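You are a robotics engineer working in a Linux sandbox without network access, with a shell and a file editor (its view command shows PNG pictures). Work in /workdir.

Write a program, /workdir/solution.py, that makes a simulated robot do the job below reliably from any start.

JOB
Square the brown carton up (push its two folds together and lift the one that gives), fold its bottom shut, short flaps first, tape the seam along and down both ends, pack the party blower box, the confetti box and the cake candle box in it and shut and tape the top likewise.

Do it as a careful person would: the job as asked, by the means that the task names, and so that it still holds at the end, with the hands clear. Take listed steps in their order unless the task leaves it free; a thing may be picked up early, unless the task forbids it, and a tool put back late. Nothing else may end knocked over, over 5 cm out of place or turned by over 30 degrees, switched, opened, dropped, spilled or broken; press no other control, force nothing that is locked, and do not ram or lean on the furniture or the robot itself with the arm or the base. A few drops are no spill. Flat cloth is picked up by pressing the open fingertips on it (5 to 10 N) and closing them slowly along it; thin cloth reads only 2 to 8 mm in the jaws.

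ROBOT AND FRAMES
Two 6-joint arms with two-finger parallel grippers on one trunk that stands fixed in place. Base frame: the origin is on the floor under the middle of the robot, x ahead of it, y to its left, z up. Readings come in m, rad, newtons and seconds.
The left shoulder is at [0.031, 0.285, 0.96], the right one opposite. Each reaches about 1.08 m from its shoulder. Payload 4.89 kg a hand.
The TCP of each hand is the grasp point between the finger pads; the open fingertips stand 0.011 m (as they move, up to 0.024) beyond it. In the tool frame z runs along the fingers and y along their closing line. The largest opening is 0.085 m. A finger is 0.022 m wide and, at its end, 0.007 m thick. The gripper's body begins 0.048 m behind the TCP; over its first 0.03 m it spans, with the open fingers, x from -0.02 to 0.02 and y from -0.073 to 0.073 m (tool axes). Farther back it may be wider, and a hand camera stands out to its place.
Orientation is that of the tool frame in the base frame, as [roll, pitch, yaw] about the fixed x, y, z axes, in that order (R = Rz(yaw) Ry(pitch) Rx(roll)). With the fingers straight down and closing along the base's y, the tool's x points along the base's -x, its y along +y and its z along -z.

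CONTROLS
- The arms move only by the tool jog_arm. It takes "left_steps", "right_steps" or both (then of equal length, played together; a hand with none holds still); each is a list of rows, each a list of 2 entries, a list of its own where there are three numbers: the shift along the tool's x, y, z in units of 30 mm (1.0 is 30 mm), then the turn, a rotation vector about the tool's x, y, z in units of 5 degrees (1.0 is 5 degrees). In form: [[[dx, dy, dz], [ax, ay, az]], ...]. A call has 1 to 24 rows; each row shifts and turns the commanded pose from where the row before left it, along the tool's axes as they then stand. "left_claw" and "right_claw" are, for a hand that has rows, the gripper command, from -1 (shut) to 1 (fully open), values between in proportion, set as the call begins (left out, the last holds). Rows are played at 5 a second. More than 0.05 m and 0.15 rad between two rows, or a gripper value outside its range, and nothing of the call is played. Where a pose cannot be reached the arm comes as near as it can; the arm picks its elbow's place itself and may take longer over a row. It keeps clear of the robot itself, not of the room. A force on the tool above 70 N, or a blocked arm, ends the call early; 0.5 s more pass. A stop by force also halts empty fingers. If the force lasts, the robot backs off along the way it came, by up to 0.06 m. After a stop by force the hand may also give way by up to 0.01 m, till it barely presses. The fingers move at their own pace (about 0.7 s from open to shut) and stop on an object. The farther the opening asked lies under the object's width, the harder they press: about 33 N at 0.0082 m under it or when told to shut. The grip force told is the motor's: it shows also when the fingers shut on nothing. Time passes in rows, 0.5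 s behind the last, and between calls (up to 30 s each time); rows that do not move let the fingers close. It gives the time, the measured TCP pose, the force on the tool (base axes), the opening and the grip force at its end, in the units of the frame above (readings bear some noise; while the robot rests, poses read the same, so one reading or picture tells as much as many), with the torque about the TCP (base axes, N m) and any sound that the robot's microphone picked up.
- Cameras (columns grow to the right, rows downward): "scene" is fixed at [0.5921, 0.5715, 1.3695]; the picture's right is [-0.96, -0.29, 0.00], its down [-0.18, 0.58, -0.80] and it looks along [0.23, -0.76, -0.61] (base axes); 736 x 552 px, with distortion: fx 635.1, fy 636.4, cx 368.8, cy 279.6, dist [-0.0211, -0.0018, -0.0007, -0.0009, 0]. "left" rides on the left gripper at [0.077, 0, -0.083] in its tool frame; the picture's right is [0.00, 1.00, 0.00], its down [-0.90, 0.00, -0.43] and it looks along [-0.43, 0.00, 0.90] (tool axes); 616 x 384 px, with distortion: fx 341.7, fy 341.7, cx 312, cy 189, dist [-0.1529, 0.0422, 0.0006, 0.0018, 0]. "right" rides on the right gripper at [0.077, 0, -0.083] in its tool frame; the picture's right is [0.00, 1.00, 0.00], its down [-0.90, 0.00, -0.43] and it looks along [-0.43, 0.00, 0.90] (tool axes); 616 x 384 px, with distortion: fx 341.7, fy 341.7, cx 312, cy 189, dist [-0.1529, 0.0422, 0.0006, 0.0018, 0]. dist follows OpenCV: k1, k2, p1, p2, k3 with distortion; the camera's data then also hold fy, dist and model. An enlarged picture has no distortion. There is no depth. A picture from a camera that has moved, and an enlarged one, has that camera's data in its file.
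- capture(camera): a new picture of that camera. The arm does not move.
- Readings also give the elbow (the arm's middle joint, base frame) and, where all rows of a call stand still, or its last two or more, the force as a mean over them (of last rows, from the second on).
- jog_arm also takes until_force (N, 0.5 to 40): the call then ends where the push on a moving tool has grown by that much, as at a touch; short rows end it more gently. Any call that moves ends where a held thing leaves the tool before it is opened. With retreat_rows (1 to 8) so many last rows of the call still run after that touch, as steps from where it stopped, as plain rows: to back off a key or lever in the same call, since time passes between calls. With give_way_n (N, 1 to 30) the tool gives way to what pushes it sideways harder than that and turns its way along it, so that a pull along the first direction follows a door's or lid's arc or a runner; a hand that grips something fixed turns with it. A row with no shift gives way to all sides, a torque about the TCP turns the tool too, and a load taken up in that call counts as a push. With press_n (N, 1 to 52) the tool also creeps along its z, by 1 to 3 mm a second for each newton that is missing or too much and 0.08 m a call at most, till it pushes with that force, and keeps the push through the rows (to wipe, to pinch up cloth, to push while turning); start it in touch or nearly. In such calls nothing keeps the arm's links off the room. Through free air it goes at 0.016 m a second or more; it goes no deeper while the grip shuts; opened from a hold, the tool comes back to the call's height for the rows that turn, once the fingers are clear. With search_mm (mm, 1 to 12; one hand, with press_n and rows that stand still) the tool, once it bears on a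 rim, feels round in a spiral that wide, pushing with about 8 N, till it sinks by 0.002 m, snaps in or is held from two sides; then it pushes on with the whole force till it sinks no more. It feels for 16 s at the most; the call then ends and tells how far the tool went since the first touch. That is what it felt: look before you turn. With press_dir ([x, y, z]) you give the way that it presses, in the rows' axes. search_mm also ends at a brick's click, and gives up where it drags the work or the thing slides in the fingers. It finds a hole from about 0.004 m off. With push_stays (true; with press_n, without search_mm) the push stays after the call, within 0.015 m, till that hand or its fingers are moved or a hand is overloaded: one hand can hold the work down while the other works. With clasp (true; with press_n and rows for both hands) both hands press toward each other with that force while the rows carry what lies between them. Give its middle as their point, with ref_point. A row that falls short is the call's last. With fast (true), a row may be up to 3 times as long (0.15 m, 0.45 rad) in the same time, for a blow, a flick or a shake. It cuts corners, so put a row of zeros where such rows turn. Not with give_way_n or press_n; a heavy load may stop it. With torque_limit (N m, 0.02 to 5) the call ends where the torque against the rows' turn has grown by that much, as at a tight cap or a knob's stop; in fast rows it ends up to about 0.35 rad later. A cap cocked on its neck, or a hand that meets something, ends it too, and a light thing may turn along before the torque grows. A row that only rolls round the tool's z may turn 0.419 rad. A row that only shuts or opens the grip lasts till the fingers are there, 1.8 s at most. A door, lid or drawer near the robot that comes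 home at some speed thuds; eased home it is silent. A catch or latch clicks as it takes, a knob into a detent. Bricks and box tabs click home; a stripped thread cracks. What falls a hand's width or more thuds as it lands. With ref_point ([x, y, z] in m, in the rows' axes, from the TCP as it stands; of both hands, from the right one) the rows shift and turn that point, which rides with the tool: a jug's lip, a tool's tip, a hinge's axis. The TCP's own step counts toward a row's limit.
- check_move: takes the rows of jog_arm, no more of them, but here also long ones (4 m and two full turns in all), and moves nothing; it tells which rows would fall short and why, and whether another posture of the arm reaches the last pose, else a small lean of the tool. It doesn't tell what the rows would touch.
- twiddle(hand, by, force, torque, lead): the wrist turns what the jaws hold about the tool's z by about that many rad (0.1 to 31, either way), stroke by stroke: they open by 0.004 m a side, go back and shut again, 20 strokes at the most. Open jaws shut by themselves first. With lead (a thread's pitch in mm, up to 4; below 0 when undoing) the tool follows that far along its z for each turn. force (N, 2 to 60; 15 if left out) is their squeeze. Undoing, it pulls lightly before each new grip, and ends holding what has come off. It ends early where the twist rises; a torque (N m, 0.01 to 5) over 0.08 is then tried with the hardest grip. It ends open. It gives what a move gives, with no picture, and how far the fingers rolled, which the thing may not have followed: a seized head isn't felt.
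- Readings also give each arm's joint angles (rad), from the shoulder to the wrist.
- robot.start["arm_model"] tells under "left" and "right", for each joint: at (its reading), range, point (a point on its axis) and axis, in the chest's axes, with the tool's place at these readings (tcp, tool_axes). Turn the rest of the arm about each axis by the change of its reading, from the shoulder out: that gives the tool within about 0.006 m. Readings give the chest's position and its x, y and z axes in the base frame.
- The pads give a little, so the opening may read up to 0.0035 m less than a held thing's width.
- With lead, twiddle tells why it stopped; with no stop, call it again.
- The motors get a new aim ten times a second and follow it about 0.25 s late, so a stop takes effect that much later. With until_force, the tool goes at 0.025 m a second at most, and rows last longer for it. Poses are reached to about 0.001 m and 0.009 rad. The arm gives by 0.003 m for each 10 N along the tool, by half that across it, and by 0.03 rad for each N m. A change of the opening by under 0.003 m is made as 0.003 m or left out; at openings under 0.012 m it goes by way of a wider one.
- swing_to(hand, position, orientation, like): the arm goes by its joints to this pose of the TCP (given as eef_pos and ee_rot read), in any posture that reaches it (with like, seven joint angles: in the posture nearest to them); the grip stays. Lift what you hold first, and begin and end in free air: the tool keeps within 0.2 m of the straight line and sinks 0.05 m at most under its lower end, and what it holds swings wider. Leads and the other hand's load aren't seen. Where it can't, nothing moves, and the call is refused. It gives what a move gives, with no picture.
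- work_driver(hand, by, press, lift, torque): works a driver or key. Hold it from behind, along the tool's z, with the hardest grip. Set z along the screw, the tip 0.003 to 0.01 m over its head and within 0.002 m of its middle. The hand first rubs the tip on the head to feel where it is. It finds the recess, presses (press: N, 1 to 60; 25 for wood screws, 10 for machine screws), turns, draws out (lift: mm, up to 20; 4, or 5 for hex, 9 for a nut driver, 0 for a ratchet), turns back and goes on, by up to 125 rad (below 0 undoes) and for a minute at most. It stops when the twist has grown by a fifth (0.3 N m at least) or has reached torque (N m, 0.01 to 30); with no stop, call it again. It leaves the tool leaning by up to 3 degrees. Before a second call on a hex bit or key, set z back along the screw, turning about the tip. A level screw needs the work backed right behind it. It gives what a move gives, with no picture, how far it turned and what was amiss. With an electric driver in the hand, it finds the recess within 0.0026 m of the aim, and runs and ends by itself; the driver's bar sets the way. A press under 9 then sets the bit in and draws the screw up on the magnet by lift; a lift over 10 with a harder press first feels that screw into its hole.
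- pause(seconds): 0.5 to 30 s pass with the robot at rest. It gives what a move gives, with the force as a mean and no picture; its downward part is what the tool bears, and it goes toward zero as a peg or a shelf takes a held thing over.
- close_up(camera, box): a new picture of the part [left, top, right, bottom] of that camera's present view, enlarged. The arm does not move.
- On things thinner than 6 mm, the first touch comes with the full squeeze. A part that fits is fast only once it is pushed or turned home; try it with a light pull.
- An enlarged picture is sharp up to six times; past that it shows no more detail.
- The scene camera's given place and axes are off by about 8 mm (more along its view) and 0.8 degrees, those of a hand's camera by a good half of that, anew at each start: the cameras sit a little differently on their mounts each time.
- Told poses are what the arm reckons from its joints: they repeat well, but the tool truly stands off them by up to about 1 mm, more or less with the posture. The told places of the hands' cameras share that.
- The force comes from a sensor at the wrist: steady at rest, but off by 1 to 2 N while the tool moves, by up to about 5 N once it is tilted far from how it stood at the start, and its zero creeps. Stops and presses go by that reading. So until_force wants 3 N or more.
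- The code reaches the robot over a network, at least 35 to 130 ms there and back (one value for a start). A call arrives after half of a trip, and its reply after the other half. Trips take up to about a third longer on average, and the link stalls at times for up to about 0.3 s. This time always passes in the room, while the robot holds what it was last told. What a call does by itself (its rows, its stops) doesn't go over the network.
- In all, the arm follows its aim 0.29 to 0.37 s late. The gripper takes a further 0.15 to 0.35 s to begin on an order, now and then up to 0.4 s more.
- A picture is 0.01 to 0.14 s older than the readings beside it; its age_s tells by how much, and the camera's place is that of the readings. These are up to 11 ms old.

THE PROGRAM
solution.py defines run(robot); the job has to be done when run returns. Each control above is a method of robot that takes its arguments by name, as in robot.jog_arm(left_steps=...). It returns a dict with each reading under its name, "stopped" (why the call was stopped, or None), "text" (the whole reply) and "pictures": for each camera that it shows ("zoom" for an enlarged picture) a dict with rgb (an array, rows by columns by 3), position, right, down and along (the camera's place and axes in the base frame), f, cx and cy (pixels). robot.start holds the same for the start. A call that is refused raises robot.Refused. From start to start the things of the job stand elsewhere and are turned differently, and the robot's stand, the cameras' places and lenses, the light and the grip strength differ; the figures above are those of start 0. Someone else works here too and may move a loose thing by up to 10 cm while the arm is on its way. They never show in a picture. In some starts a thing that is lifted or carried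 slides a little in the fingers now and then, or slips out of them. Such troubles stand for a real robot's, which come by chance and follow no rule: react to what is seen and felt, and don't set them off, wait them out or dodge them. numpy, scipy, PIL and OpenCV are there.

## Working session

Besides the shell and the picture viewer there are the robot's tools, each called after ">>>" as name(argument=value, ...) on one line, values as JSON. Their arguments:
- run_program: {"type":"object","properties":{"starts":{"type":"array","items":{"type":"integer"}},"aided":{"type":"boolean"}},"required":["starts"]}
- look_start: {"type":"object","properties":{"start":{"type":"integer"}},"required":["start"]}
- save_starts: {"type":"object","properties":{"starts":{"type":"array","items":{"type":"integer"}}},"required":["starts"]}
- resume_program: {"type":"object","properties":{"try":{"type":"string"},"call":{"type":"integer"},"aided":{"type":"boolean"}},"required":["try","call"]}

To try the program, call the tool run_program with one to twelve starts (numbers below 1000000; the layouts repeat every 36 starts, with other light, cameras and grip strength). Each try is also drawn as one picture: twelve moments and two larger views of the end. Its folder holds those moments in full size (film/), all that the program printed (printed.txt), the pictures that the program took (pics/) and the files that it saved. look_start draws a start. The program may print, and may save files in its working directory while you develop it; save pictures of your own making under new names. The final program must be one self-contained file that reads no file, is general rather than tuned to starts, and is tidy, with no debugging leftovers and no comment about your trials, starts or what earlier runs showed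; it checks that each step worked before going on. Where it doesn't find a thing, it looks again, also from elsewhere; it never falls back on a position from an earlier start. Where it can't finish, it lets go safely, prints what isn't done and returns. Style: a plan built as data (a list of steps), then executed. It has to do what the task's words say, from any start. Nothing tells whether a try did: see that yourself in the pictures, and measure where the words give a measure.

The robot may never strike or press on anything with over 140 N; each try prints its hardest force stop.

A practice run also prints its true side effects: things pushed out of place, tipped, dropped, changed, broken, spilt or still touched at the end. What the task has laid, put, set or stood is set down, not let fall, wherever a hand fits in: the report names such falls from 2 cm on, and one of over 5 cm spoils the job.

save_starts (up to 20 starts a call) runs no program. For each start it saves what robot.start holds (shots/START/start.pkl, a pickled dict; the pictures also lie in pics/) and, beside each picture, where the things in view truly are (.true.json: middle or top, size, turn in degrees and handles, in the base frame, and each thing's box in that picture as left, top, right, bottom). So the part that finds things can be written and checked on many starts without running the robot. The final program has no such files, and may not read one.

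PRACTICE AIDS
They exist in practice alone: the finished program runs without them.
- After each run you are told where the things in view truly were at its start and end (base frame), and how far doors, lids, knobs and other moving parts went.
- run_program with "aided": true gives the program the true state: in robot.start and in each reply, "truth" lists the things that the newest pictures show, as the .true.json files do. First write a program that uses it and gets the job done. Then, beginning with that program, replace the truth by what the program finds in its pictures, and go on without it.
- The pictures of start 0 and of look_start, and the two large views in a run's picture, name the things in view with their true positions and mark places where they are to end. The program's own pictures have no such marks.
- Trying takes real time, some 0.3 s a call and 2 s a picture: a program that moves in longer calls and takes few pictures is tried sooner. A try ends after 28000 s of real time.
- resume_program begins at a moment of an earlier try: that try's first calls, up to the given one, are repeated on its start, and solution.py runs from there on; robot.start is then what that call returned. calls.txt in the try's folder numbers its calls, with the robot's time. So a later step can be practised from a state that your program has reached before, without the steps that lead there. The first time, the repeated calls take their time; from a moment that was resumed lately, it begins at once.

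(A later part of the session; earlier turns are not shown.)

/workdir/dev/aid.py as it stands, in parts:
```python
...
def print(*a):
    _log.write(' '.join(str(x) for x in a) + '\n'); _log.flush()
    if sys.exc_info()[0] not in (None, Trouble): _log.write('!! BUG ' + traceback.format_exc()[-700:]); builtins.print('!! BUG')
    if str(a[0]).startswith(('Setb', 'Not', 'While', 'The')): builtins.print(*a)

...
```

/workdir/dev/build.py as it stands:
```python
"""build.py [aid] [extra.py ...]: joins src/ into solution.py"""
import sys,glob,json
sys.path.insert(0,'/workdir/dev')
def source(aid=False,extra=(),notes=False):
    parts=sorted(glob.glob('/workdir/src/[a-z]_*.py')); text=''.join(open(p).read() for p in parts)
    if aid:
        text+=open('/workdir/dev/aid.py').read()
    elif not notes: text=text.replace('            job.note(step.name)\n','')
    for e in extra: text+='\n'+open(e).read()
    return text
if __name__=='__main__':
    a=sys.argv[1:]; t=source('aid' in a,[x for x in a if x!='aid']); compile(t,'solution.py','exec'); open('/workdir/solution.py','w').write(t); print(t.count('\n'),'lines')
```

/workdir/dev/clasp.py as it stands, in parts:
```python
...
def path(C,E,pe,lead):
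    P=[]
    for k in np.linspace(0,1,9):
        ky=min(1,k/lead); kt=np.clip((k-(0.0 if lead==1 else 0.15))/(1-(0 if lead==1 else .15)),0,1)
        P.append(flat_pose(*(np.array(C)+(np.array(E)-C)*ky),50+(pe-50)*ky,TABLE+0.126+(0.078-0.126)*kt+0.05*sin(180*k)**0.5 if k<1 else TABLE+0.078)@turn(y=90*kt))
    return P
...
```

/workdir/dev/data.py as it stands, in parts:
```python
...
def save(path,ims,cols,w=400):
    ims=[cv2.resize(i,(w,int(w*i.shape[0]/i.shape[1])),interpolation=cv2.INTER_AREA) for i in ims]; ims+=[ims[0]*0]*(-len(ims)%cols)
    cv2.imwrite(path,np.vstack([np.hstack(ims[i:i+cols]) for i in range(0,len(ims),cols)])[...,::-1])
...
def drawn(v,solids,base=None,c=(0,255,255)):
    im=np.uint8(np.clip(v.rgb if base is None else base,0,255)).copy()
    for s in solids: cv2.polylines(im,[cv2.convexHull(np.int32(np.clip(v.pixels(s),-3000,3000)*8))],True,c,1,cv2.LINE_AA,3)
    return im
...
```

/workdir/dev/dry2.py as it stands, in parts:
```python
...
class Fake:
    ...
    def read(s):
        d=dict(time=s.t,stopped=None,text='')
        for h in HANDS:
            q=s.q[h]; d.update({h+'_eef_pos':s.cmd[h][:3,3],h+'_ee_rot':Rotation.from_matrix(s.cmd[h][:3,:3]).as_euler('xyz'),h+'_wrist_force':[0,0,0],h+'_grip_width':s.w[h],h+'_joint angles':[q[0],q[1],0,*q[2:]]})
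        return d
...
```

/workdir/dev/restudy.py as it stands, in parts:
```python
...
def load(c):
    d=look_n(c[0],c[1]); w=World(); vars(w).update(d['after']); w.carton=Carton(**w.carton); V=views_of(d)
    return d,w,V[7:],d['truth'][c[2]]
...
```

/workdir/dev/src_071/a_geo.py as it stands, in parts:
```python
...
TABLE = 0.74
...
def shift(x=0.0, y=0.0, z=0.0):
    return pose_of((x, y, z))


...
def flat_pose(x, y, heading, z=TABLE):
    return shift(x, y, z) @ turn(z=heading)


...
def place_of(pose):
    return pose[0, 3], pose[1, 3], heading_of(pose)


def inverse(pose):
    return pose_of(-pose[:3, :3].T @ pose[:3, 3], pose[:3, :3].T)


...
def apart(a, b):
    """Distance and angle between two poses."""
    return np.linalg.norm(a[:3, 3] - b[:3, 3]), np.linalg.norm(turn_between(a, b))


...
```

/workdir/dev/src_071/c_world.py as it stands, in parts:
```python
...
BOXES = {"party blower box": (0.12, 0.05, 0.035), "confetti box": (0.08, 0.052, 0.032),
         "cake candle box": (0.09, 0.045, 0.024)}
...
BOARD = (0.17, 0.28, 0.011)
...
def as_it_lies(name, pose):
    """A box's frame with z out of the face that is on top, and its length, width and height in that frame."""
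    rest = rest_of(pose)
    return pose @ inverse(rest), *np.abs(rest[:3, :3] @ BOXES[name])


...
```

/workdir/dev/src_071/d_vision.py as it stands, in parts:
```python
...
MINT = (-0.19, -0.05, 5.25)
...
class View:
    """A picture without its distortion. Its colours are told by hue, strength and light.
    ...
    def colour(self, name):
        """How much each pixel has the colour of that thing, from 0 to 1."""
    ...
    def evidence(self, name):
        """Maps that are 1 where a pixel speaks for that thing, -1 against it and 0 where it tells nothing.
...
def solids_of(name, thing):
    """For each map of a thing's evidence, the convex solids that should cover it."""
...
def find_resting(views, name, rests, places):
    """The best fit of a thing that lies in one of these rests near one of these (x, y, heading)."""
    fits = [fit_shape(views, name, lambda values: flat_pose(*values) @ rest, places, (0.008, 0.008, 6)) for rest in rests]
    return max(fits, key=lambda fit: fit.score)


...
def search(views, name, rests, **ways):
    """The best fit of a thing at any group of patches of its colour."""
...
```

```bash
cd /workdir && P=runs/072_start1133/pics && python3 dev/mont.py v/a.png 3 500 $P/004_left.png $P/006_left.png $P/010_left.png $P/273_left.png $P/279_left.png $P/282_left.png $P/285_left.png $P/300_left.png $P/326_left.png && sed -n 1,60p src/f_steps.py && sed -n 590,758p src/f_steps.py
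```

```text
# ---------------------------------------------------------------- getting at things

def room_for_hand(grip, blocks, opening=0.08):
    """The least gap between these blocks and a hand that comes down to this grip."""
    hand = gripper_balls(opening)
    points = apply(grip, hand[:, :3]) + np.arange(0, 0.16, 0.025)[:, None, None] * UP
    return min((distance_to(block, points) - hand[:, 3]).min() for block in blocks)


def lift_at(world, pose):
    """How high the hand goes from a thing there: in the carton or close by it, over the flaps."""
    return 0.205 - world.floor_under(pose) if distance_to(world.carton.block, pose[:3, 3]) < 0.02 else 0.1


def reach_to_spare(hand, grip, height):
    """A margin, much like a gap, that is above 0 where the arm gets down to this grip without being stretched out."""
    way = [shift(z=height) @ grip, grip]
    return 0.1 * (min(joints_for(hand, pose)[2] for pose in way) - 0.3) if reaches(hand, way) else 0.0


def free_pulls(world, name, blocks, fences=()):
    """The shifts that keep a thing's blocks on the table and off the carton's walls, the boxes and these fences."""
    fences = world.carton.plates()[::3] + world.boxes_besides(name) + list(fences)

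    def gap(pull):
        moved = [Block(shift(*pull) @ block.pose, block.half) for block in blocks]
        return min(0.005, *(world.inside_table(footprint(block)) for block in moved),
                   *(gap_between(*pair) for pair in product(moved, fences)))
    pulls = [far * np.array([cos(way), sin(way), 0]) for way, far in product(range(0, 360, 20), (0.02, 0.04, 0.065, 0.09))]
    least = gap(np.zeros(3)) - 0.001
    return [pull for pull in pulls if all(gap(share * pull) >= least for share in (0.3, 0.6, 1))]


def rake(job, name, top, pulls, newtons):
    """Draws a thing along with a fingertip on that point of its top, by the first of these pulls that a hand can make."""
    arms, height, around = job.arms, lift_at(job.world, pose_of(top)), job.world.around(name) + job.world.furniture
    for pull, lean, way, hand in product(pulls, (20, 0, 40), range(0, 360, 30), HANDS):
        away = np.array([cos(way), sin(way), 0])
        touch = aim(top, away * sin(lean) - UP * cos(lean), -away, fingertip(0) + 0.004)
        if all(reach_to_spare(hand, pose, height) > 0.01 and room_for_hand(pose, around, 0.0) > 0.003
               for pose in (touch, shift(*pull) @ touch)):
            break
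    else:
        raise Trouble(f"no hand gets at the {name}")
    arms.retire(other_than(hand))
    arms.travel(hand, shift(z=height) @ touch, grip=0)
    arms.follow(**{hand: shift(z=height - 0.05) @ touch})
    arms.approach(6, **{hand: shift(z=0.012) @ touch})
    arms.push(newtons, 0.04, **{hand: -UP})
    arms.nudge(step=0.008, **{hand: pull})
    arms.nudge(**{hand: height * UP})
    job.survey()


# ---------------------------------------------------------------- opening the carton

WORK_HEADING = 50.0
OPENED, STOOD_CORNER = 25.0, 53.0
    """The ways to take a box across its width."""
    box, length, width, height = as_it_lies(name, pose)
    return [box @ aim((end * ahead * (length > height), 0, height / 2 - 0.016),
                      (end * sin(lean), 0, -cos(lean)), (end, 0, 0), fingertip(width))
            for (lean, ahead), end in product(styles, (1, -1))]


def best_grip(world, hand, name, box, styles=ANY_GRIP):
    """The grip on a box lying there with the most room and reach to spare, and that margin."""
    around, height, best = world.around(name), lift_at(world, box), (None, 0.0)
    for rank, grip in enumerate(box_grips(name, box, styles)):
        margin = min(reach_to_spare(hand, grip, height), 0.012 - 0.0003 * rank)
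        if margin > best[1] and not any(np.all(np.less(apart(grip, failed), (0.01, 8))) for failed in world.failed_grips):
            best = max(best, (grip, min(margin, room_for_hand(grip, around) - 0.003)), key=lambda found: found[1])
    return best


def pick_box(job, hand, name, grip):
    """Takes the box with about that grip and lifts it. Returns its pose in the tool frame."""
    arms, world = job.arms, job.world
    height = lift_at(world, world.boxes[name])
    arms.travel(hand, shift(z=height) @ grip, grip=0.08)
    job.see_box(hand, name)
    box = world.boxes[name]
    grip = min(box_grips(name, box), key=lambda other: apart(grip, other)[1])
    _, length, width, _ = as_it_lies(name, box)
    world.failed_grips.append(grip)
    arms.follow(step=0.02, grips={hand: min(0.08, width + 0.035)}, **{hand: shift(z=height - 0.05) @ grip})
    arms.approach(6, **{hand: grip})
    arms.take(hand, width - 0.004, width - 0.0033, width + 0.004, "the " + name)
    world.failed_grips.clear()
    world.held.add(name)
    world.handled.add(name)
    in_hand = inverse(grip) @ box
    arms.load[hand] = balls(apply(in_hand, (0.025 - length / 2, 0, 0.005)), apply(in_hand, (length / 2 - 0.025, 0, 0.005)), 0.027, 3)
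    job.put_down = lambda: set_box_down(job, hand, name, in_hand, box)
    arms.follow(step=0.02, **{hand: shift(z=height) @ grip})
    return in_hand


def drawn_out(grip, name, place):
    """Where the open hand goes first: from under a box that is set on an edge it draws back along the fingers."""
    return grip @ shift(z=-0.03 * (as_it_lies(name, place)[0][2, 2] < cos(LEAST_TILT)))


def set_box_down(job, hand, name, in_hand, place, most_slide=np.inf):
    arms, height = job.arms, lift_at(job.world, place)
    arms.travel(hand, shift(z=height) @ place @ inverse(in_hand))
    slide = box_slide(job.view(hand), name, arms.pose(hand), in_hand)
    if abs(slide) > most_slide:
        raise Trouble(f"the {name} sits askew in the fingers")
    grip = place @ shift(-slide * (abs(slide) > 0.004)) @ inverse(in_hand)
    job.world.boxes[name] = place
    arms.follow(**{hand: shift(z=height) @ grip})
    arms.approach(8, **{hand: shift(z=0.02) @ grip})
    arms.follow(step=0.003, until=4, **{hand: shift(z=-0.005) @ grip})
    arms.release(hand, arms.opening(hand) + 0.017)
    job.world.held.discard(name)
    arms.follow(step=0.015, **{hand: [drawn_out(arms.aimed[hand], name, place), shift(z=height) @ drawn_out(grip, name, place)]})


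def relay_place(world, hand, name, in_hand):
    """A free place on the table or the board where this hand can set the box and the right hand can take it.

    A box that was not lying flat is set on an edge, from where it settles flat.
    """
    half, board, others = np.array(BOXES[name]) / 2, Block(world.board, np.array(BOARD) / 2), world.boxes_besides(name)
    around, rolled = world.around(name), blend(FLAT, rest_of(world.boxes[name]), 0.5)
    rolled = shift(z=np.abs(rolled[2, :3]) @ half - half[2]) @ rolled

    def margins(box, on_board):
        """What that place has to spare, the quickest to reckon first."""
        yield 0.2 * world.inside_table(footprint(box))
        for other in others + [board] * (not on_board):
            yield gap_between(box, other) - 0.01
        grip, height = box.pose @ rolled @ inverse(in_hand), lift_at(world, box.pose)
        yield reach_to_spare(hand, grip, height)
        yield reach_to_spare(hand, drawn_out(grip, name, box.pose @ rolled), height)
        yield room_for_hand(grip, around) - 0.003
        yield best_grip(world, "right", name, box.pose, PACKING_GRIP)[1]
    most, best = 0.0, None
    for spacing, angle in ((0.025, 30), (0.012, 15)):
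        for x, y, heading in product(np.arange(world.edge + 0.25, world.edge, -spacing),
                                     np.arange(-0.125, 0.25, spacing), range(0, 360, angle)):
            box = Block(flat_pose(x, y, heading, TABLE + half[2]), half)
            on_board = np.all(np.abs(apply(inverse(world.board), corners_of(box)))[:, :2] < board.half[:2])
            box = Block(shift(z=BOARD[2] * on_board) @ box.pose, half)
            if all(margin > most for margin in margins(box, on_board)):
                most, best = min(margins(box, on_board)), box.pose @ rolled
        if best is not None:
            return best
    raise Trouble(f"there is no place to set the {name} down")


def rake_box(job, name):
    """Draws a box toward where it can be taken, without leaving the board or the table that it lies on."""
    world, box = job.world, job.world.boxes[name]
    if world.in_carton(box):
        raise Trouble(f"the {name} lies in the carton where no hand can take it")
    frame, _, _, height = as_it_lies(name, box)
    floor, board = world.floor_under(box), Block(world.board, np.array(BOARD) / 2)

    def worth(pull):
        end = shift(*pull) @ box
        way_left = np.linalg.norm(end[:2, 3] - (world.edge + 0.13, 0.1))
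        return max(best_grip(world, hand, name, end)[1] for hand in HANDS) - 0.02 * (way_left + np.linalg.norm(pull))
    pulls = [pull for pull in free_pulls(world, name, [box_block(name, box)], [board] * int(floor == 0))
             if world.floor_under(shift(*pull + 0.012 * unit(pull)) @ box) == floor]
    rake(job, name, apply(frame, UP * height / 2), sorted(pulls, key=worth, reverse=True), 4)


def lies_packed(world, name):
    """Whether the box lies flat on the stack in the middle of the carton, where the short flaps swing clear of it."""
    box = inverse(world.carton.frame) @ world.boxes[name]
    on_stack = box[2, 2] > cos(LEAST_TILT) and abs(box[2, 3] - BOXES[name][2] / 2 - world.stack) < 0.005
    return on_stack and abs(box[0, 3]) < 0.022 and abs(box[1, 3]) + abs(box[1, 0]) * BOXES[name][0] / 2 < 0.012


def bring_nearer(job, name):
    """Sets a box on the stack in the carton or, where the right hand cannot take it as it lies, lays it ready for that."""
    world = job.world
    flat = rest_of(world.boxes[name]) is FLAT
    ways = [("right", PACKING_GRIP)] * flat + [("left", ANY_GRIP), ("right", ANY_GRIP)]
    for hand, styles in ways:
        grip, _ = best_grip(world, hand, name, world.boxes[name], styles)
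        if grip is not None:
            break
    else:
        return rake_box(job, name)
    job.arms.retire(other_than(hand))
    in_hand = pick_box(job, hand, name, grip)
    if styles == PACKING_GRIP:
        place = world.carton.frame @ shift(z=world.stack + BOXES[name][2] / 2) @ turn(z=180 * (in_hand[0, 0] > 0))
        set_box_down(job, hand, name, in_hand, place, most_slide=0.012)
        job.see_box(hand, name)
    else:
        set_box_down(job, hand, name, in_hand, relay_place(world, hand, name, in_hand))
        if not flat:
            job.survey()


def pack(job, name):
    world = job.world
    for _ in range(9):
        if lies_packed(world, name):
            job.see_carton(world.carton)
            world.packed.append(name)
            world.handled.discard(name)
            del world.boxes[name]
            return
        bring_nearer(job, name)
    raise Trouble(f"the {name} does not come to lie in the carton")


def let_go(job):
    """Sets down what the hands still hold and takes them away."""
    arms, world = job.arms, job.world
    arms.forget_aims()
    if "carton" in world.held and arms.holding:
        arms.follow(step=0.003, until=4, right=shift(z=-0.04) @ arms.aimed["right"])
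        arms.release("right", 0.05)
    if not arms.holding:
        world.held.clear()
    for hand in HANDS:
        arms.back_off(hand)
    for hand in list(arms.holding):
        arms.retire(other_than(hand))
        job.put_down()
    arms.retire(*HANDS)
```

View /workdir/v/a.png

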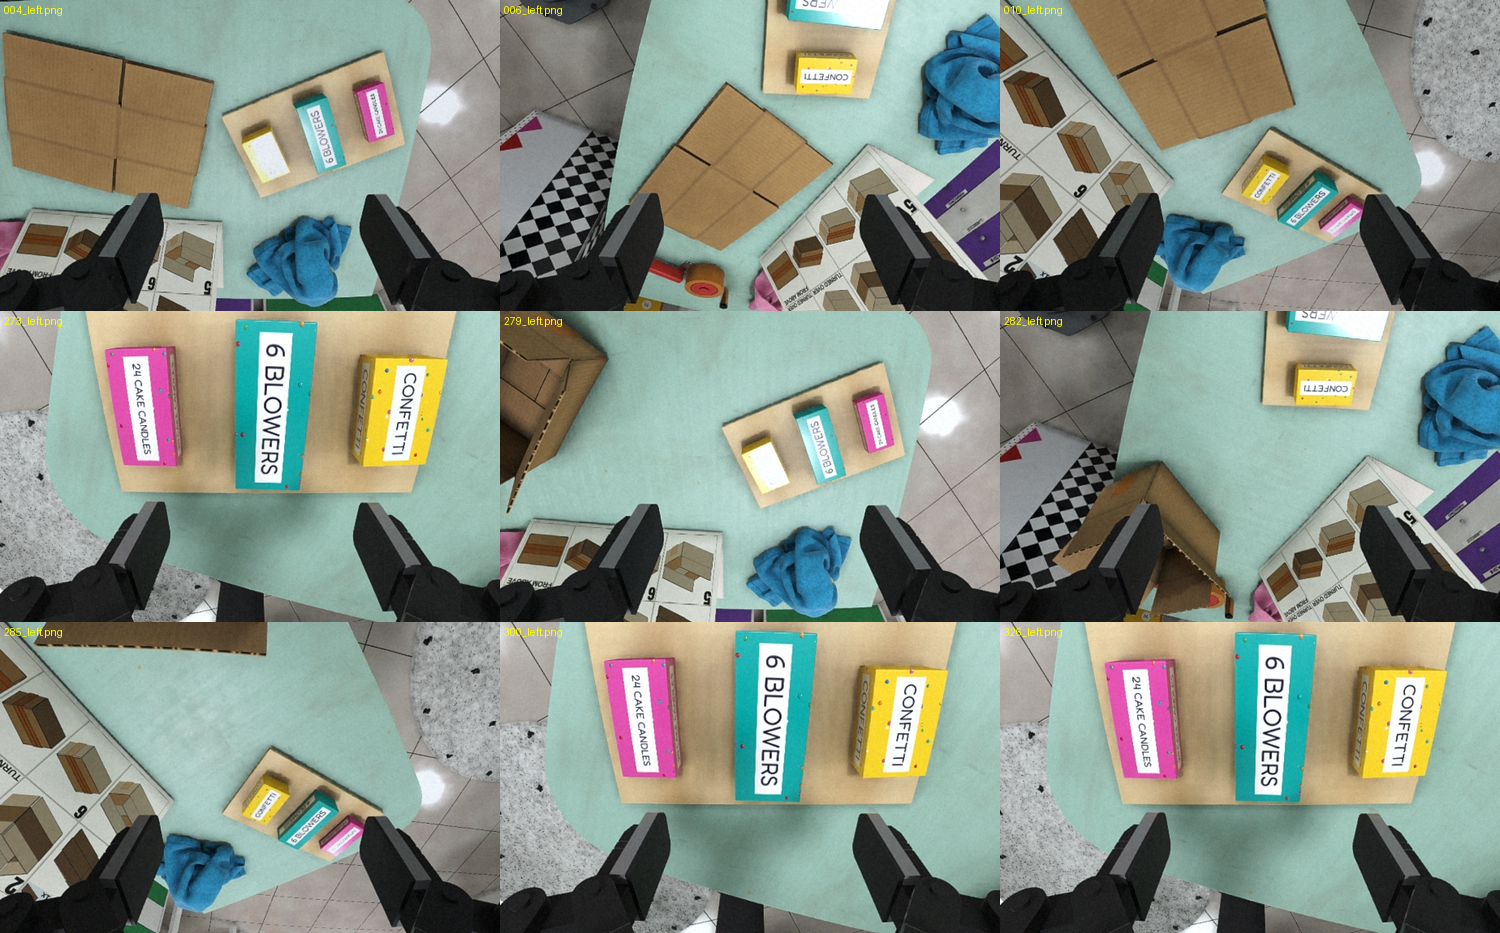

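```bash
cd /workdir && cat runs/072_start1133/pics/273_left.json | head -c 700; echo; cat > dev/replay.py <<'E'
"""replay of an unaided run's own pictures"""
exec(open('/workdir/dev/data.py').read())
from PIL import Image
def pic(f):
    d=json.load(open(f[:-4]+'.json')); d=dict(d); d['rgb']=np.array(Image.open(f).convert('RGB'))
    for k in('position','right','down','along'): d[k]=np.array(d[k])
    return d
def all_views(run,upto=10**6):
    sw={'left':[],'right':[]}; V={}
    for f in sorted(glob.glob(run+'/pics/*.png')):
        n,c=os.path.basename(f)[:-4].split('_'); n=int(n)
        if n==0 or n>upto or c not in sw: continue
        V[n]=View(pic(f),sw[c]); V[n].camera=c; V[n].gauge=np.median(sw[c] or [MINT],axis=0)
    return V
E
cat > /tmp/t1.py <<'E'
exec(open('/workdir/dev/replay.py').read())
V=all_views('/workdir/runs/072_start1133',330); n='party blower box'
last=flat_pose(0.802,0.274,-158,0.768); ims=[]
for k in(273,300,326):
    v=V[k]; place=place_of(as_it_lies(n,last)[0])
    f=find_resting([v],n,[inverse(flat_pose(*place))@last],[place]); print(k,v.gauge,f.match,f.score,apart(last,f.thing))
    ims+=[drawn(v,solids_of(n,f.thing)[0],c=(255,0,0)),drawn(v,solids_of(n,last)[0],np.dstack([v.colour(n)*255]*3),c=(255,0,0)),drawn(v,solids_of(n,f.thing)[0],np.dstack([(v.evidence(n)[0]+1)*127]*3),c=(255,0,0))]
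v=V[273]
for nm,(x,y) in dict(box=(305,100),box2=(365,150),shadow=(300,250),shadow2=(270,245),table=(100,200)).items(): print(nm,v.rgb[y,x],np.median(v.hue[y-3:y+4,x-3:x+4]),np.median(v.strength[y-3:y+4,x-3:x+4]),np.median(v.light[y-3:y+4,x-3:x+4]))
save('/workdir/v/a.png',ims,3,500)
E
python3 /tmp/t1.py
```

```text
{"position": [0.8516, 0.3046, 0.9725], "right": [0.3914, -0.9202, -0.0002], "down": [-0.83, -0.3532, 0.4315], "along": [-0.3973, -0.1687, -0.9021], "f": 341.7, "cx": 312.0, "cy": 189.0, "fy": 341.7, "dist": [-0.1529, 0.0422, 0.0006, 0.0018, 0], "model": "radial", "age_s": 0.045}
273 [-0.189 -0.053  5.29 ] 0.9931716837562602 16690.771130353212 (np.float64(0.00756637297521084), np.float64(0.3750000000000026))
300 [-0.19  -0.053  5.314] 0.9928416861274237 16848.092850947753 (np.float64(0.00756637297521084), np.float64(0.7500000000000087))
326 [-0.19  -0.053  5.314] 0.9910688238829449 16607.042483171448 (np.float64(0.008062257748298557), np.float64(0.7500000000000087))
box [ 12.14  171.94  171.664] -179.73415 2.4046786 -0.11916542
box2 [ 19.32  170.746 168.903] -179.72748 1.9480445 -0.12068939
shadow [ 97.438 128.133 117.544] -160.58972 0.28071856 -0.39948606
shadow2 [101.485 132.291 119.279] -159.72464 0.26555642 -0.38163567
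table [155.476 192.212 182.057] -165.08504 0.21529481 -0.012383938
```

View /workdir/v/a.png

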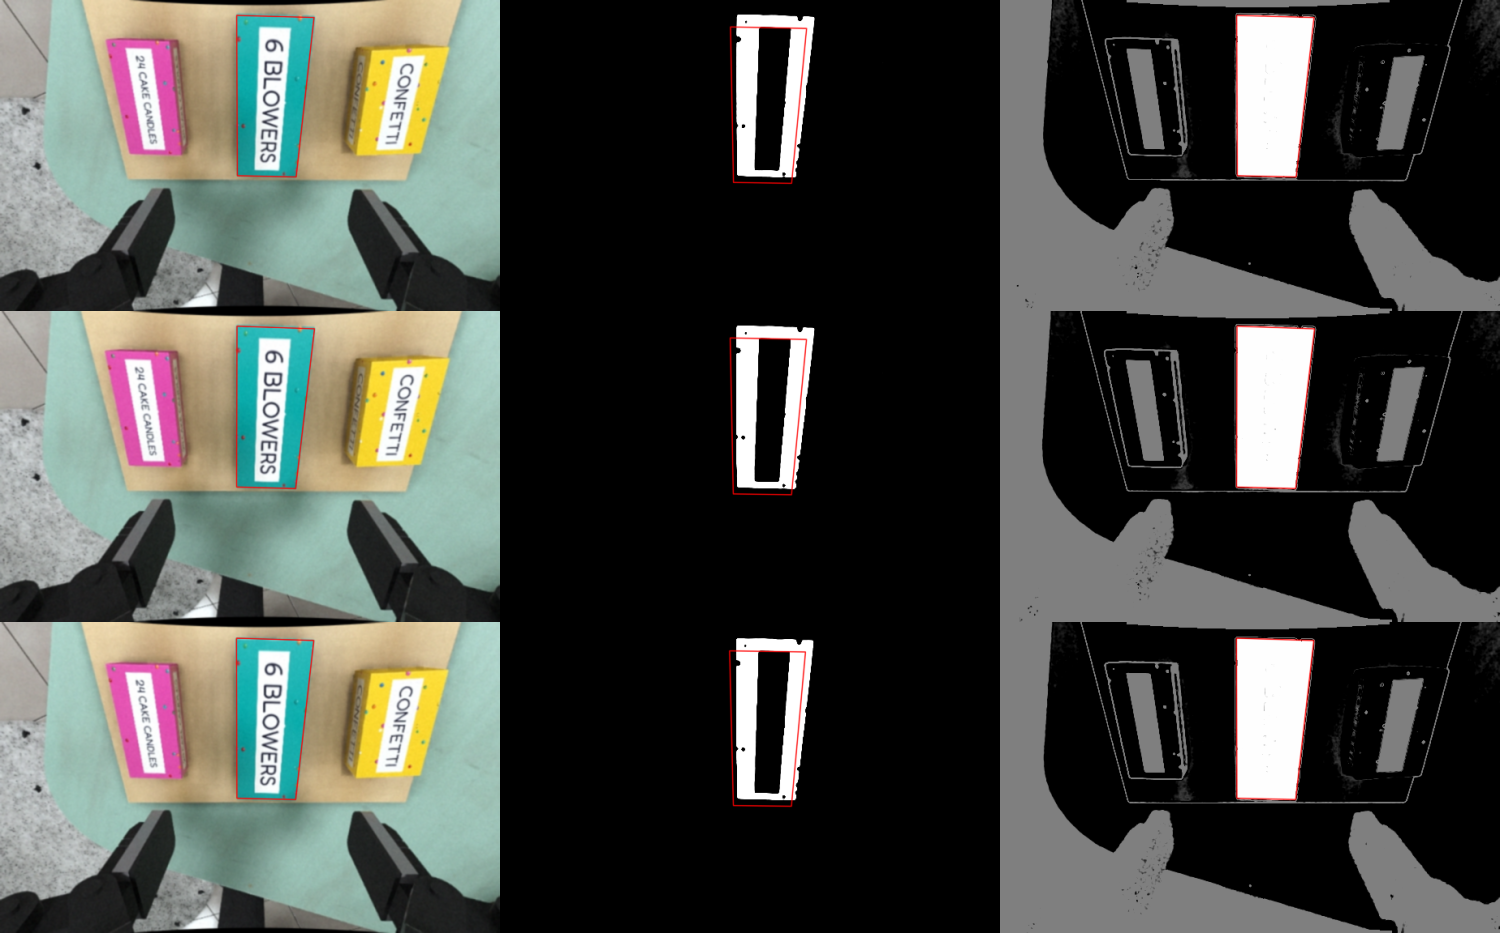

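```bash
cd /workdir && cat > /tmp/t2.py <<'E'
exec(open('/workdir/dev/replay.py').read())
V=all_views('/workdir/runs/072_start1133',330); 
T={'party blower box':flat_pose(0.802,0.274,-158,0.768),'confetti box':flat_pose(0.839,0.187,-154,0.767),'cake candle box':flat_pose(0.764,0.362,-158,0.763)}
for ks,close in(((4,6,10,14,16,19,23),273),((279,282,285,288,290,292,295),300),((306,308,311,315,317,319,322),326)):
    views=[V[k] for k in ks]
    for n in BOXES:
        f=search(views,n,[shift(z=BOARD[2]+BOXES[n][2]/2)]); print(ks[0],n,round(f.match,2),1000*(f.thing[:3,3]-T[n][:3,3]),end=' ')
        last=f.thing; place=place_of(as_it_lies(n,last)[0])
        g=find_resting([V[close]],n,[inverse(flat_pose(*place))@last],[place]); print('close',round(g.match,2),1000*(g.thing[:3,3]-T[n][:3,3]),'apart',round(1000*apart(last,g.thing)[0],1))
n='party blower box'
for k in(4,6,10,14,16,19,23):
    f=find_resting([V[k]],n,[shift(z=0.768-TABLE)],[place_of(T[n])]); print(k,round(f.match,2),round(f.score),1000*(f.thing[:3,3]-T[n][:3,3]))
E
python3 /tmp/t2.py; cat src/c_world.py
```

```text
4 party blower box 0.74 [-5.361  7.14   0.5  ] close 0.93 [26.639  6.64   0.5  ] apart 32.0
4 confetti box 0.86 [-3.84   4.915  0.   ] close 0.99 [ 9.16  -3.585  0.   ] apart 15.5
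4 cake candle box 0.7 [-5.454  8.045  0.   ] close 0.87 [8.046 0.045 0.   ] apart 15.7
279 party blower box 0.74 [-6.11   7.077  0.5  ] close 0.93 [26.39   6.577  0.5  ] apart 32.5
279 confetti box 0.87 [-2.993  4.496  0.   ] close 0.99 [ 9.007 -3.504  0.   ] apart 14.4
279 cake candle box 0.7 [-4.281  7.485  0.   ] close 0.87 [ 8.219 -0.015  0.   ] apart 14.6
306 party blower box 0.74 [-3.487  6.846  0.5  ] close 0.92 [24.013  5.346  0.5  ] apart 27.5
306 confetti box 0.86 [-2.823  4.675  0.   ] close 0.99 [ 9.177 -3.325  0.   ] apart 14.4
306 cake candle box 0.7 [-5.253  8.507  0.   ] close 0.86 [8.747 0.007 0.   ] apart 16.4
4 0.84 2593 [-5.  8.  0.]
6 0.22 694 [ 2. 13.  0.]
10 0.76 1915 [-5.5 -1.   0. ]
14 0.0 0 [0. 0. 0.]
16 0.41 894 [-2.  8.  0.]
19 0.38 212 [-8.  1.  0.]
23 0.0 0 [0. 0. 0.]


# ---------------------------------------------------------------- the things

LONG, SHORT, WALL, FLAP, CARD = 0.223, 0.153, 0.101, 0.076, 0.0035
FRONT, LEFT, BACK, RIGHT = range(4)
BOXES = {"party blower box": (0.12, 0.05, 0.035), "confetti box": (0.08, 0.052, 0.032),
         "cake candle box": (0.09, 0.045, 0.024)}
BOX_RESTS = FLAT, ON_SIDE, ON_END = turn(), turn(x=90), turn(y=-90)
LEAST_TILT = 15
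BOARD = (0.17, 0.28, 0.011)
TABLE_LENGTH, TABLE_CORNER = 1.18, 0.07

# The tape gun's frame lies in its roller, with x from the handle to the roller and y toward the roll.
GUN_HEIGHT, ROLLER, ROLL = 0.029, 0.012, 0.0535
GUN_MIDDLE, GUN_HOLD = np.array([-0.13, 0.05, 0]), shift(-0.195, 0.033)
GUN_GRIP = GUN_HOLD @ turn(y=-45) @ turn(x=180)
GUN_BALLS = np.vstack([balls((-0.28, 0.033, 0), (-0.16, 0.033, 0), 0.018, 5), balls((-0.06, 0.02, 0), (-0.005, 0.005, 0), 0.03, 3),
                       [(-0.1035, 0.059, 0, 0.058)]])


@dataclass(frozen=True)
class Carton:
    """The carton as a tube of four walls, with the flaps of the end that is being worked on.

    Its frame lies on the table under its middle, with y along the long walls. Standing, the end that
    is worked on is on top; lying, it points along -x and the back wall is the roof.
    """
    x: float
    y: float
    heading: float
    corner: float = 2.0
    flaps: tuple = (0.0, 0.0, 0.0, 0.0)
    lying: bool = True
    sealed: bool = False

    @property
    def frame(self):
        return flat_pose(self.x, self.y, self.heading)

    @property
    def half_depth(self):
        return SHORT / 2 * sin(self.corner)

    @property
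    def skew(self):
        """How far the front wall's middle lies to the left of the carton's."""
        return SHORT / 2 * cos(self.corner)

    @property
    def middle(self):
        return self.half_depth + CARD / 2 if self.lying else WALL / 2 + (CARD if self.sealed else FLAP)

    @property
    def rim(self):
        return self.middle + WALL / 2

    @property
    def body(self):
        """The frame in the middle of the tube, with z out of the end that is worked on."""
        return self.frame @ shift(z=self.middle) @ turn(y=-90 * self.lying)

    @property
    def block(self):
        ahead = WALL / 2 + FLAP * max(0.0, cos(min(np.abs(self.flaps))))
        behind = WALL / 2 + (CARD if self.sealed else FLAP)
        flare = FLAP * max(0.0, sin(-min(self.flaps)))
        half = np.array([self.half_depth + CARD + flare, LONG / 2 + abs(self.skew), (ahead + behind) / 2])
        return Block(self.body @ shift(z=(ahead - behind) / 2), half)

    def plates(self):
        """The walls and the flaps as thin blocks: x along the rim, y out of the carton, z away from the hinge."""
        plates, depth, skew = [], self.half_depth, self.skew
        walls = (((-depth, skew), 90, LONG), ((0, LONG / 2), self.corner - 90, SHORT),
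                 ((depth, -skew), -90, LONG), ((0, -LONG / 2), self.corner + 90, SHORT))
        for ((x, y), heading, width), fold in zip(walls, self.flaps):
            wall, hinge = self.body @ shift(x, y) @ turn(z=heading), WALL / 2 - (CARD if width == SHORT else 0)
            plates.append(Block(wall, np.array([width / 2, CARD / 2, hinge])))
            flap = np.array([width / 2 - (0.004 if width == SHORT else 0.002), CARD / 2, FLAP / 2])
            plates.append(Block(wall @ shift(z=hinge) @ turn(x=fold) @ shift(z=FLAP / 2), flap))
            plates.append(Block(wall @ shift(z=-hinge) @ turn(x=180 - 90 * self.sealed) @ shift(z=FLAP / 2), flap))
        return plates

    def at(self, frame, **changes):
        return replace(self, x=frame[0, 3], y=frame[1, 3], heading=heading_of(frame), **changes)


def gun_blocks(gun):
    return [Block(gun @ shift(-0.075, 0.05), np.array([0.088, 0.0625, GUN_HEIGHT])),
            Block(gun @ shift(-0.225, 0.033), np.array([0.07, 0.014, 0.018]))]


def box_block(name, pose):
    return Block(pose, np.array(BOXES[name]) / 2)


def rest_of(pose):
    return max(BOX_RESTS, key=lambda rest: (pose @ inverse(rest))[2, 2])


def as_it_lies(name, pose):
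    """A box's frame with z out of the face that is on top, and its length, width and height in that frame."""
    rest = rest_of(pose)
    return pose @ inverse(rest), *np.abs(rest[:3, :3] @ BOXES[name])


class World:
    """Where the things were last seen."""

    def __init__(self):
        self.edge = self.left_end = self.board = self.gun = self.gun_home = self.carton = None
        self.other_states = []
        self.boxes = {}
        self.packed = []
        self.handled = set()
        self.failed_grips = []
        self.held = set()

    @property
    def stack(self):
        """How high the packed boxes stand over the table."""
        return CARD + 0.001 + sum(BOXES[name][2] for name in self.packed)

    @property
    def furniture(self):
        """The table, the robot's stand, and the booth and the shelf beyond the table's right end."""
        blocks = [Block(shift((self.edge or 0.5) + 0.4, 0, TABLE - 0.05), np.array([0.4, 1.0, 0.05])),
                  Block(shift(0.02, 0, 0.4), np.array([0.19, 0.56, 0.41]))]
        if self.edge is not None:
            corner = shift(self.edge, self.left_end - TABLE_LENGTH)
            blocks += [Block(corner @ shift(-0.5, -0.31, 0.48), np.array([0.4, 0.3, 0.48])),
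                       Block(corner @ shift(0.5, -0.3, 1), np.array([0.2, 0.3, 1]))]
        return blocks

    def in_carton(self, pose):
        return self.carton.sealed and bool(np.all(np.abs(apply(inverse(self.carton.frame), pose[:3, 3])[:2]) < (SHORT / 2, LONG / 2)))

    def inside_table(self, points):
        """How far these points keep from the table's near edge, its left end and the round corner between them."""
        beyond = np.maximum([self.edge + TABLE_CORNER - points[:, 0], points[:, 1] + TABLE_CORNER - self.left_end], 0)
        return TABLE_CORNER - np.hypot(*beyond).max()

    def floor_under(self, pose):
        """How high over the table a box rests at that place."""
        if self.in_carton(pose):
            return self.stack if abs(apply(inverse(self.carton.frame), pose[:3, 3])[1]) < 0.035 else CARD
        return BOARD[2] * np.all(np.abs(apply(inverse(self.board), pose[:3, 3])[:2]) < np.array(BOARD[:2]) / 2)

    def boxes_besides(self, name):
        return [box_block(other, pose) for other, pose in self.boxes.items() if other != name]

    def around(self, name):
        """What a hand may meet on its way to that thing: the carton, the stack in it and the other boxes."""
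        stack = Block(self.carton.frame @ shift(z=self.stack / 2), np.array([0.06, 0.026, self.stack / 2]))
        return self.carton.plates() + [stack] * bool(self.packed) + self.boxes_besides(name)

    def left_things(self):
        blocks = [box_block(name, pose) for name, pose in self.boxes.items() if name not in self.held]
        return blocks + ([] if self.board is None else [Block(self.board, np.array(BOARD) / 2)])

    def right_things(self):
        return [] if self.gun is None or "gun" in self.held else gun_blocks(self.gun)

    def obstacles(self):
        """The strip behind the work where other things stand, the furniture and the things of the job."""
        blocks = [Block(shift(max(self.edge or 0.5, 0.57) + 0.62, 0, TABLE + 0.1), np.array([0.2, 0.6, 0.1]))] + self.furniture
        if self.carton is not None and "carton" not in self.held:
            blocks += [state.block for state in (self.carton, *self.other_states)]
        return blocks + self.left_things() + self.right_things()
```

```bash
cd /workdir && cat dev/ends.py dev/mids.py; sed -n 1,196p src/b_motion.py
```

```text
"""ends.py RUN: the last three pictures that each try of a run took"""
import sys,glob,cv2,numpy as np
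rows=[]
for d in sorted(glob.glob('/workdir/runs/%s_*'%sys.argv[1])):
    if sys.argv[2:] and d[-4:] not in sys.argv[2:]: continue
    ims=[cv2.resize(cv2.imread(f),(400,250),interpolation=cv2.INTER_AREA) for f in sorted(glob.glob(d+'/pics/*.png')+glob.glob(d+'/pics/*.jpg'))[-2:]]
    cv2.putText(ims[0],d[-4:],(4,18),0,0.6,(0,255,255),2); rows.append(np.hstack(ims))
rows+=[rows[0]*0]*(len(rows)%2)
cv2.imwrite('/workdir/v/e.png',np.vstack([np.hstack(rows[i:i+2]) for i in range(0,len(rows),2)]))
"""mids.py RUN: the bottom's tape at both ends and the packed boxes, for each try of a run"""
import sys,glob,cv2,numpy as np
rows=[]
for d in sorted(glob.glob('/workdir/runs/%s_*'%sys.argv[1])):
    P=sorted(glob.glob(d+'/pics/*.png')); k=next(i for i,p in enumerate(P) if i>12 and 'left' in p)
    ims=[cv2.resize(cv2.imread(f)[:,90:526],(266,234),interpolation=cv2.INTER_AREA) for f in (P[k-1],P[k],P[-19])]
    cv2.putText(ims[0],d[-4:],(4,18),0,0.6,(0,255,255),2); rows.append(np.hstack(ims))
rows+=[rows[0]*0]*(len(rows)%2)
cv2.imwrite('/workdir/v/m.png',np.vstack([np.hstack(rows[i:i+2]) for i in range(0,len(rows),2)]))


# ---------------------------------------------------------------- motion

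REST = {"left": aim((0.48, 0.30, 1.12), -UP, (-1, 0, 0)), "right": aim((0.48, -0.50, 1.12), -UP, (-1, 0, 0))}


def rows_along(poses):
    return [[((inverse(a) @ b)[:3, 3] / 0.03).tolist(), (turn_between(a, b) / 5).tolist()] for a, b in zip(poses, poses[1:])]


class Arms:
    """Both arms: paths of poses, moves through free air, pushes and grips."""

    def __init__(self, robot, obstacles):
        self.robot, self.obstacles, self.reading = robot, obstacles, robot.start
        self.aimed = {hand: self.pose(hand) for hand in HANDS}
        self.holding = {}
        self.load = {hand: np.zeros((0, 4)) for hand in HANDS}

    def pose(self, hand):
        return pose_of(self.reading[hand + "_eef_pos"], Rotation.from_euler("xyz", self.reading[hand + "_ee_rot"]).as_matrix())

    def force(self, hand):
        return np.array(self.reading[hand + "_wrist_force"], float)

    def opening(self, hand):
        return self.reading[hand + "_grip_width"]

    def joints(self, hand):
        return np.array(self.reading[hand + "_joint angles"], float)[[0, 1, 3, 4, 5, 6]]

    def carried(self, hand):
        return np.vstack([gripper_balls(self.opening(hand)), self.load[hand]])

    def forget_aims(self):
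        self.aimed = {hand: self.pose(hand) for hand in HANDS}

    def follow(self, step=0.03, swing=7.0, rest=0, grips=None, until=None, **paths):
        """Takes the hands through their poses, side by side. Returns whether a touch ended it."""
        paths = {hand: path if isinstance(path, list) else [path] for hand, path in paths.items()}
        dense = {hand: [self.aimed[hand]] for hand in paths}
        for goals in zip(*paths.values()):
            spans = np.array([apart(dense[hand][-1], goal) for hand, goal in zip(paths, goals)]) / (step, swing)
            count = max(1, int(np.ceil(spans.max() - 1e-6)))
            for hand, goal in zip(paths, goals):
                start = dense[hand][-1]
                dense[hand] += [blend(start, goal, (k + 1) / count) for k in range(count)]
        ahead = {hand: poses[1:] + [poses[-1]] * rest for hand, poses in dense.items()}
        options = {hand + "_claw": float(np.clip(width / 0.0425 - 1, -1, 1)) for hand, width in (grips or {}).items()}
        if until:
            options["until_force"] = until
        while any(ahead.values()):
            played = self.play({hand: poses[:24] for hand, poses in ahead.items()}, options)
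            if played is None:
                return True
            ahead = {hand: poses[played:] for hand, poses in ahead.items()}
        return False

    def play(self, paths, options):
        """One call of the robot. Returns how many rows are done with, or None after a touch."""
        rows = {hand + "_steps": rows_along([self.aimed[hand]] + poses) for hand, poses in paths.items()}
        try:
            self.reading = self.robot.jog_arm(**rows, **options)
        except self.robot.Refused as refusal:
            raise Trouble(f"a move was refused: {refusal}") from refusal
        stop = self.reading["stopped"]
        left = re.search(r"row (\d+) \((\w+) hand\): the held thing left", stop or "")
        for hand, (what, least) in list(self.holding.items()):
            if self.opening(hand) < least or (left and left[2] == hand):
                self.note_empty(hand)
                raise Trouble(f"{what} has slipped out of the fingers")
        if not stop and "short" not in self.reading["text"]:
            self.aimed.update({hand: poses[-1] for hand, poses in paths.items()})
            return len(next(iter(paths.values())))
        self.forget_aims()
        if stop and "as much as was asked" in stop:
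            return None
        if left:
            return max(1, int(left[1]) - 2)
        raise Trouble(f"a move ended early: {stop or 'out of reach'}")

    def approach(self, newtons=12, **paths):
        """Goes the last stretch toward a thing, ready to stop."""
        if self.follow(step=0.02, until=newtons, **paths):
            raise Trouble("a hand has met something on its way in")

    def nudge(self, step=0.03, **shifts):
        self.follow(step=step, **{hand: shift(*way) @ self.aimed[hand] for hand, way in shifts.items()})

    def grip(self, **widths):
        self.follow(rest=4, grips=widths, **{hand: self.aimed[hand] for hand in widths})

    def take(self, hand, width, least, most, what):
        """Closes the fingers to that width and checks that the thing is between them."""
        self.grip(**{hand: width})
        found = self.opening(hand)
        if not least < found < most:
            self.grip(**{hand: found + 0.025})
            raise Trouble(f"{what} was not between the fingers, which read {found:.3f} m")
        self.holding[hand] = (what, least)

    def note_empty(self, hand):
        self.holding.pop(hand, None)
        self.load[hand] = np.zeros((0, 4))

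    def release(self, hand, width):
        self.note_empty(hand)
        self.grip(**{hand: width})

    def push(self, newtons, within, give=0.0004, zero=None, **ways):
        """Advances hands along their ways till each bears with that force, or keeps on bearing with most of it; give is in m per newton."""
        zero = zero or {hand: self.force(hand) for hand in ways}
        gone, nearly = dict.fromkeys(ways, 0.0), 0
        while max(gone.values()) < within:
            lack = {hand: newtons + (self.force(hand) - zero[hand]) @ way for hand, way in ways.items()}
            nearly += max(lack.values()) < 0.45 * newtons
            if max(lack.values()) < 0.15 * newtons or nearly > 4:
                return
            strides = {hand: float(np.clip(lack[hand] * give, 0, 0.007)) for hand in ways}
            self.follow(step=0.004, rest=1, **{hand: shift(*way * strides[hand]) @ self.aimed[hand] for hand, way in ways.items()})
            gone = {hand: gone[hand] + strides[hand] for hand in ways}
        raise Trouble("a push met nothing")

    def gaps(self, hand, postures):
        """The least gaps between the arm in these postures and the room, and between it and the other arm."""
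        other = other_than(hand)
        beside, carried = arm_balls(other, self.joints(other), self.carried(other)), self.carried(hand)
        own = np.vstack([arm_balls(hand, angles, carried) for angles in postures])
        room = min((distance_to(block, own[:, :3]) - own[:, 3]).min() for block in self.obstacles())
        return room, gap_of_balls(own, beside) - 0.01

    def fits(self, hand, pose):
        """Whether the arm gets there without being stretched out, and with room round it."""
        angles = joints_for(hand, pose)
        return angles is not None and angles[2] > 0.45 and min(self.gaps(hand, [angles])) > 0.03

    def allowed(self, hand, postures):
        """Whether the robot itself finds the arm clear of the other one along this way."""
        picks = np.unique(np.linspace(0, len(postures) - 1, 24).round().astype(int))
        rows = rows_along([self.aimed[hand]] + [arm_at(hand, postures[pick])[0] for pick in picks])
        try:
            return "short" not in self.robot.check_move(**{hand + "_steps": rows})["text"]
        except self.robot.Refused:
            return False

    def way_to(self, hand, goal):
        """Joint angles along a clear way: the straight one, or else a higher one or one by the arm's own side."""
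        start, end = self.joints(hand), joints_for(hand, goal)
        if end is None:
            raise Trouble(f"the {hand} hand cannot reach where it has to go")
        wanted = min(0.035, min(self.gaps(hand, [start, end])) - 0.004)
        middle = REST[hand][:3, 3] + (0.05, 0, 0.1)

        def raised(pose, lift, share, nearer=0.0):
            return joints_for(hand, shift(*(-nearer, 0, lift) + share * (middle - pose[:3, 3])) @ pose)

        tight, detours = [], ((0, 0), (0.06, 0), (0.12, 0.15), (0.15, 0.4), (0, 0.4), (0.1, 0.8), (0.12, 0, 0.04))
        for a, b in sorted(product(range(len(detours)), repeat=2), key=sum):
            stops = [start, raised(self.pose(hand), *detours[a]) if a else start, raised(goal, *detours[b]), end]
            if any(stop is None for stop in stops):
                continue
            way = np.vstack([np.linspace(p, q, 2 + int(np.abs(q - p).max() / 0.1))[1:] for p, q in zip(stops, stops[1:])])
            room, between = self.gaps(hand, way)
            if min(room, between) < wanted:
                tight.append((min(room, between), between, way))
            elif between > 0.1 or self.allowed(hand, way):
                return way
        for gap, between, way in sorted(tight, key=lambda found: -found[0])[:6]:
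            if gap > min(wanted, 0.0) and (between > 0.1 or self.allowed(hand, way)):
                return way
        raise Trouble(f"the {hand} hand has no clear way")

    def travel(self, hand, goal, grip=None):
        """Goes through free air by the joints."""
        poses, kept = [arm_at(hand, angles)[0] for angles in self.way_to(hand, goal)], [self.aimed[hand]]
        for pose, after in zip(poses, poses[1:]):
            far, angle = apart(kept[-1], after)
            if far > 0.04 or angle > 8:
                kept.append(pose)
        self.follow(step=0.045, swing=8.3, grips=None if grip is None else {hand: grip}, **{hand: kept[1:] + [goal]})

    def back_off(self, hand):
        """Draws the hand back along its fingers and then up, till it is clear of the things."""
        way = [self.pose(hand)]
        for stride in [-0.02 * way[0][:3, 2]] * 2 + [0.03 * UP] * 8:
            here, further = joints_for(hand, way[-1]), shift(*stride) @ way[-1]
            if here is None or self.gaps(hand, [here])[0] > 0.02 or joints_for(hand, further) is None:
                break
            way.append(further)
        self.follow(step=0.02, **{hand: way})

    def retire(self, *hands):
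        for hand in hands:
            if apart(self.aimed[hand], REST[hand])[0] > 0.01:
                self.travel(hand, REST[hand])
```

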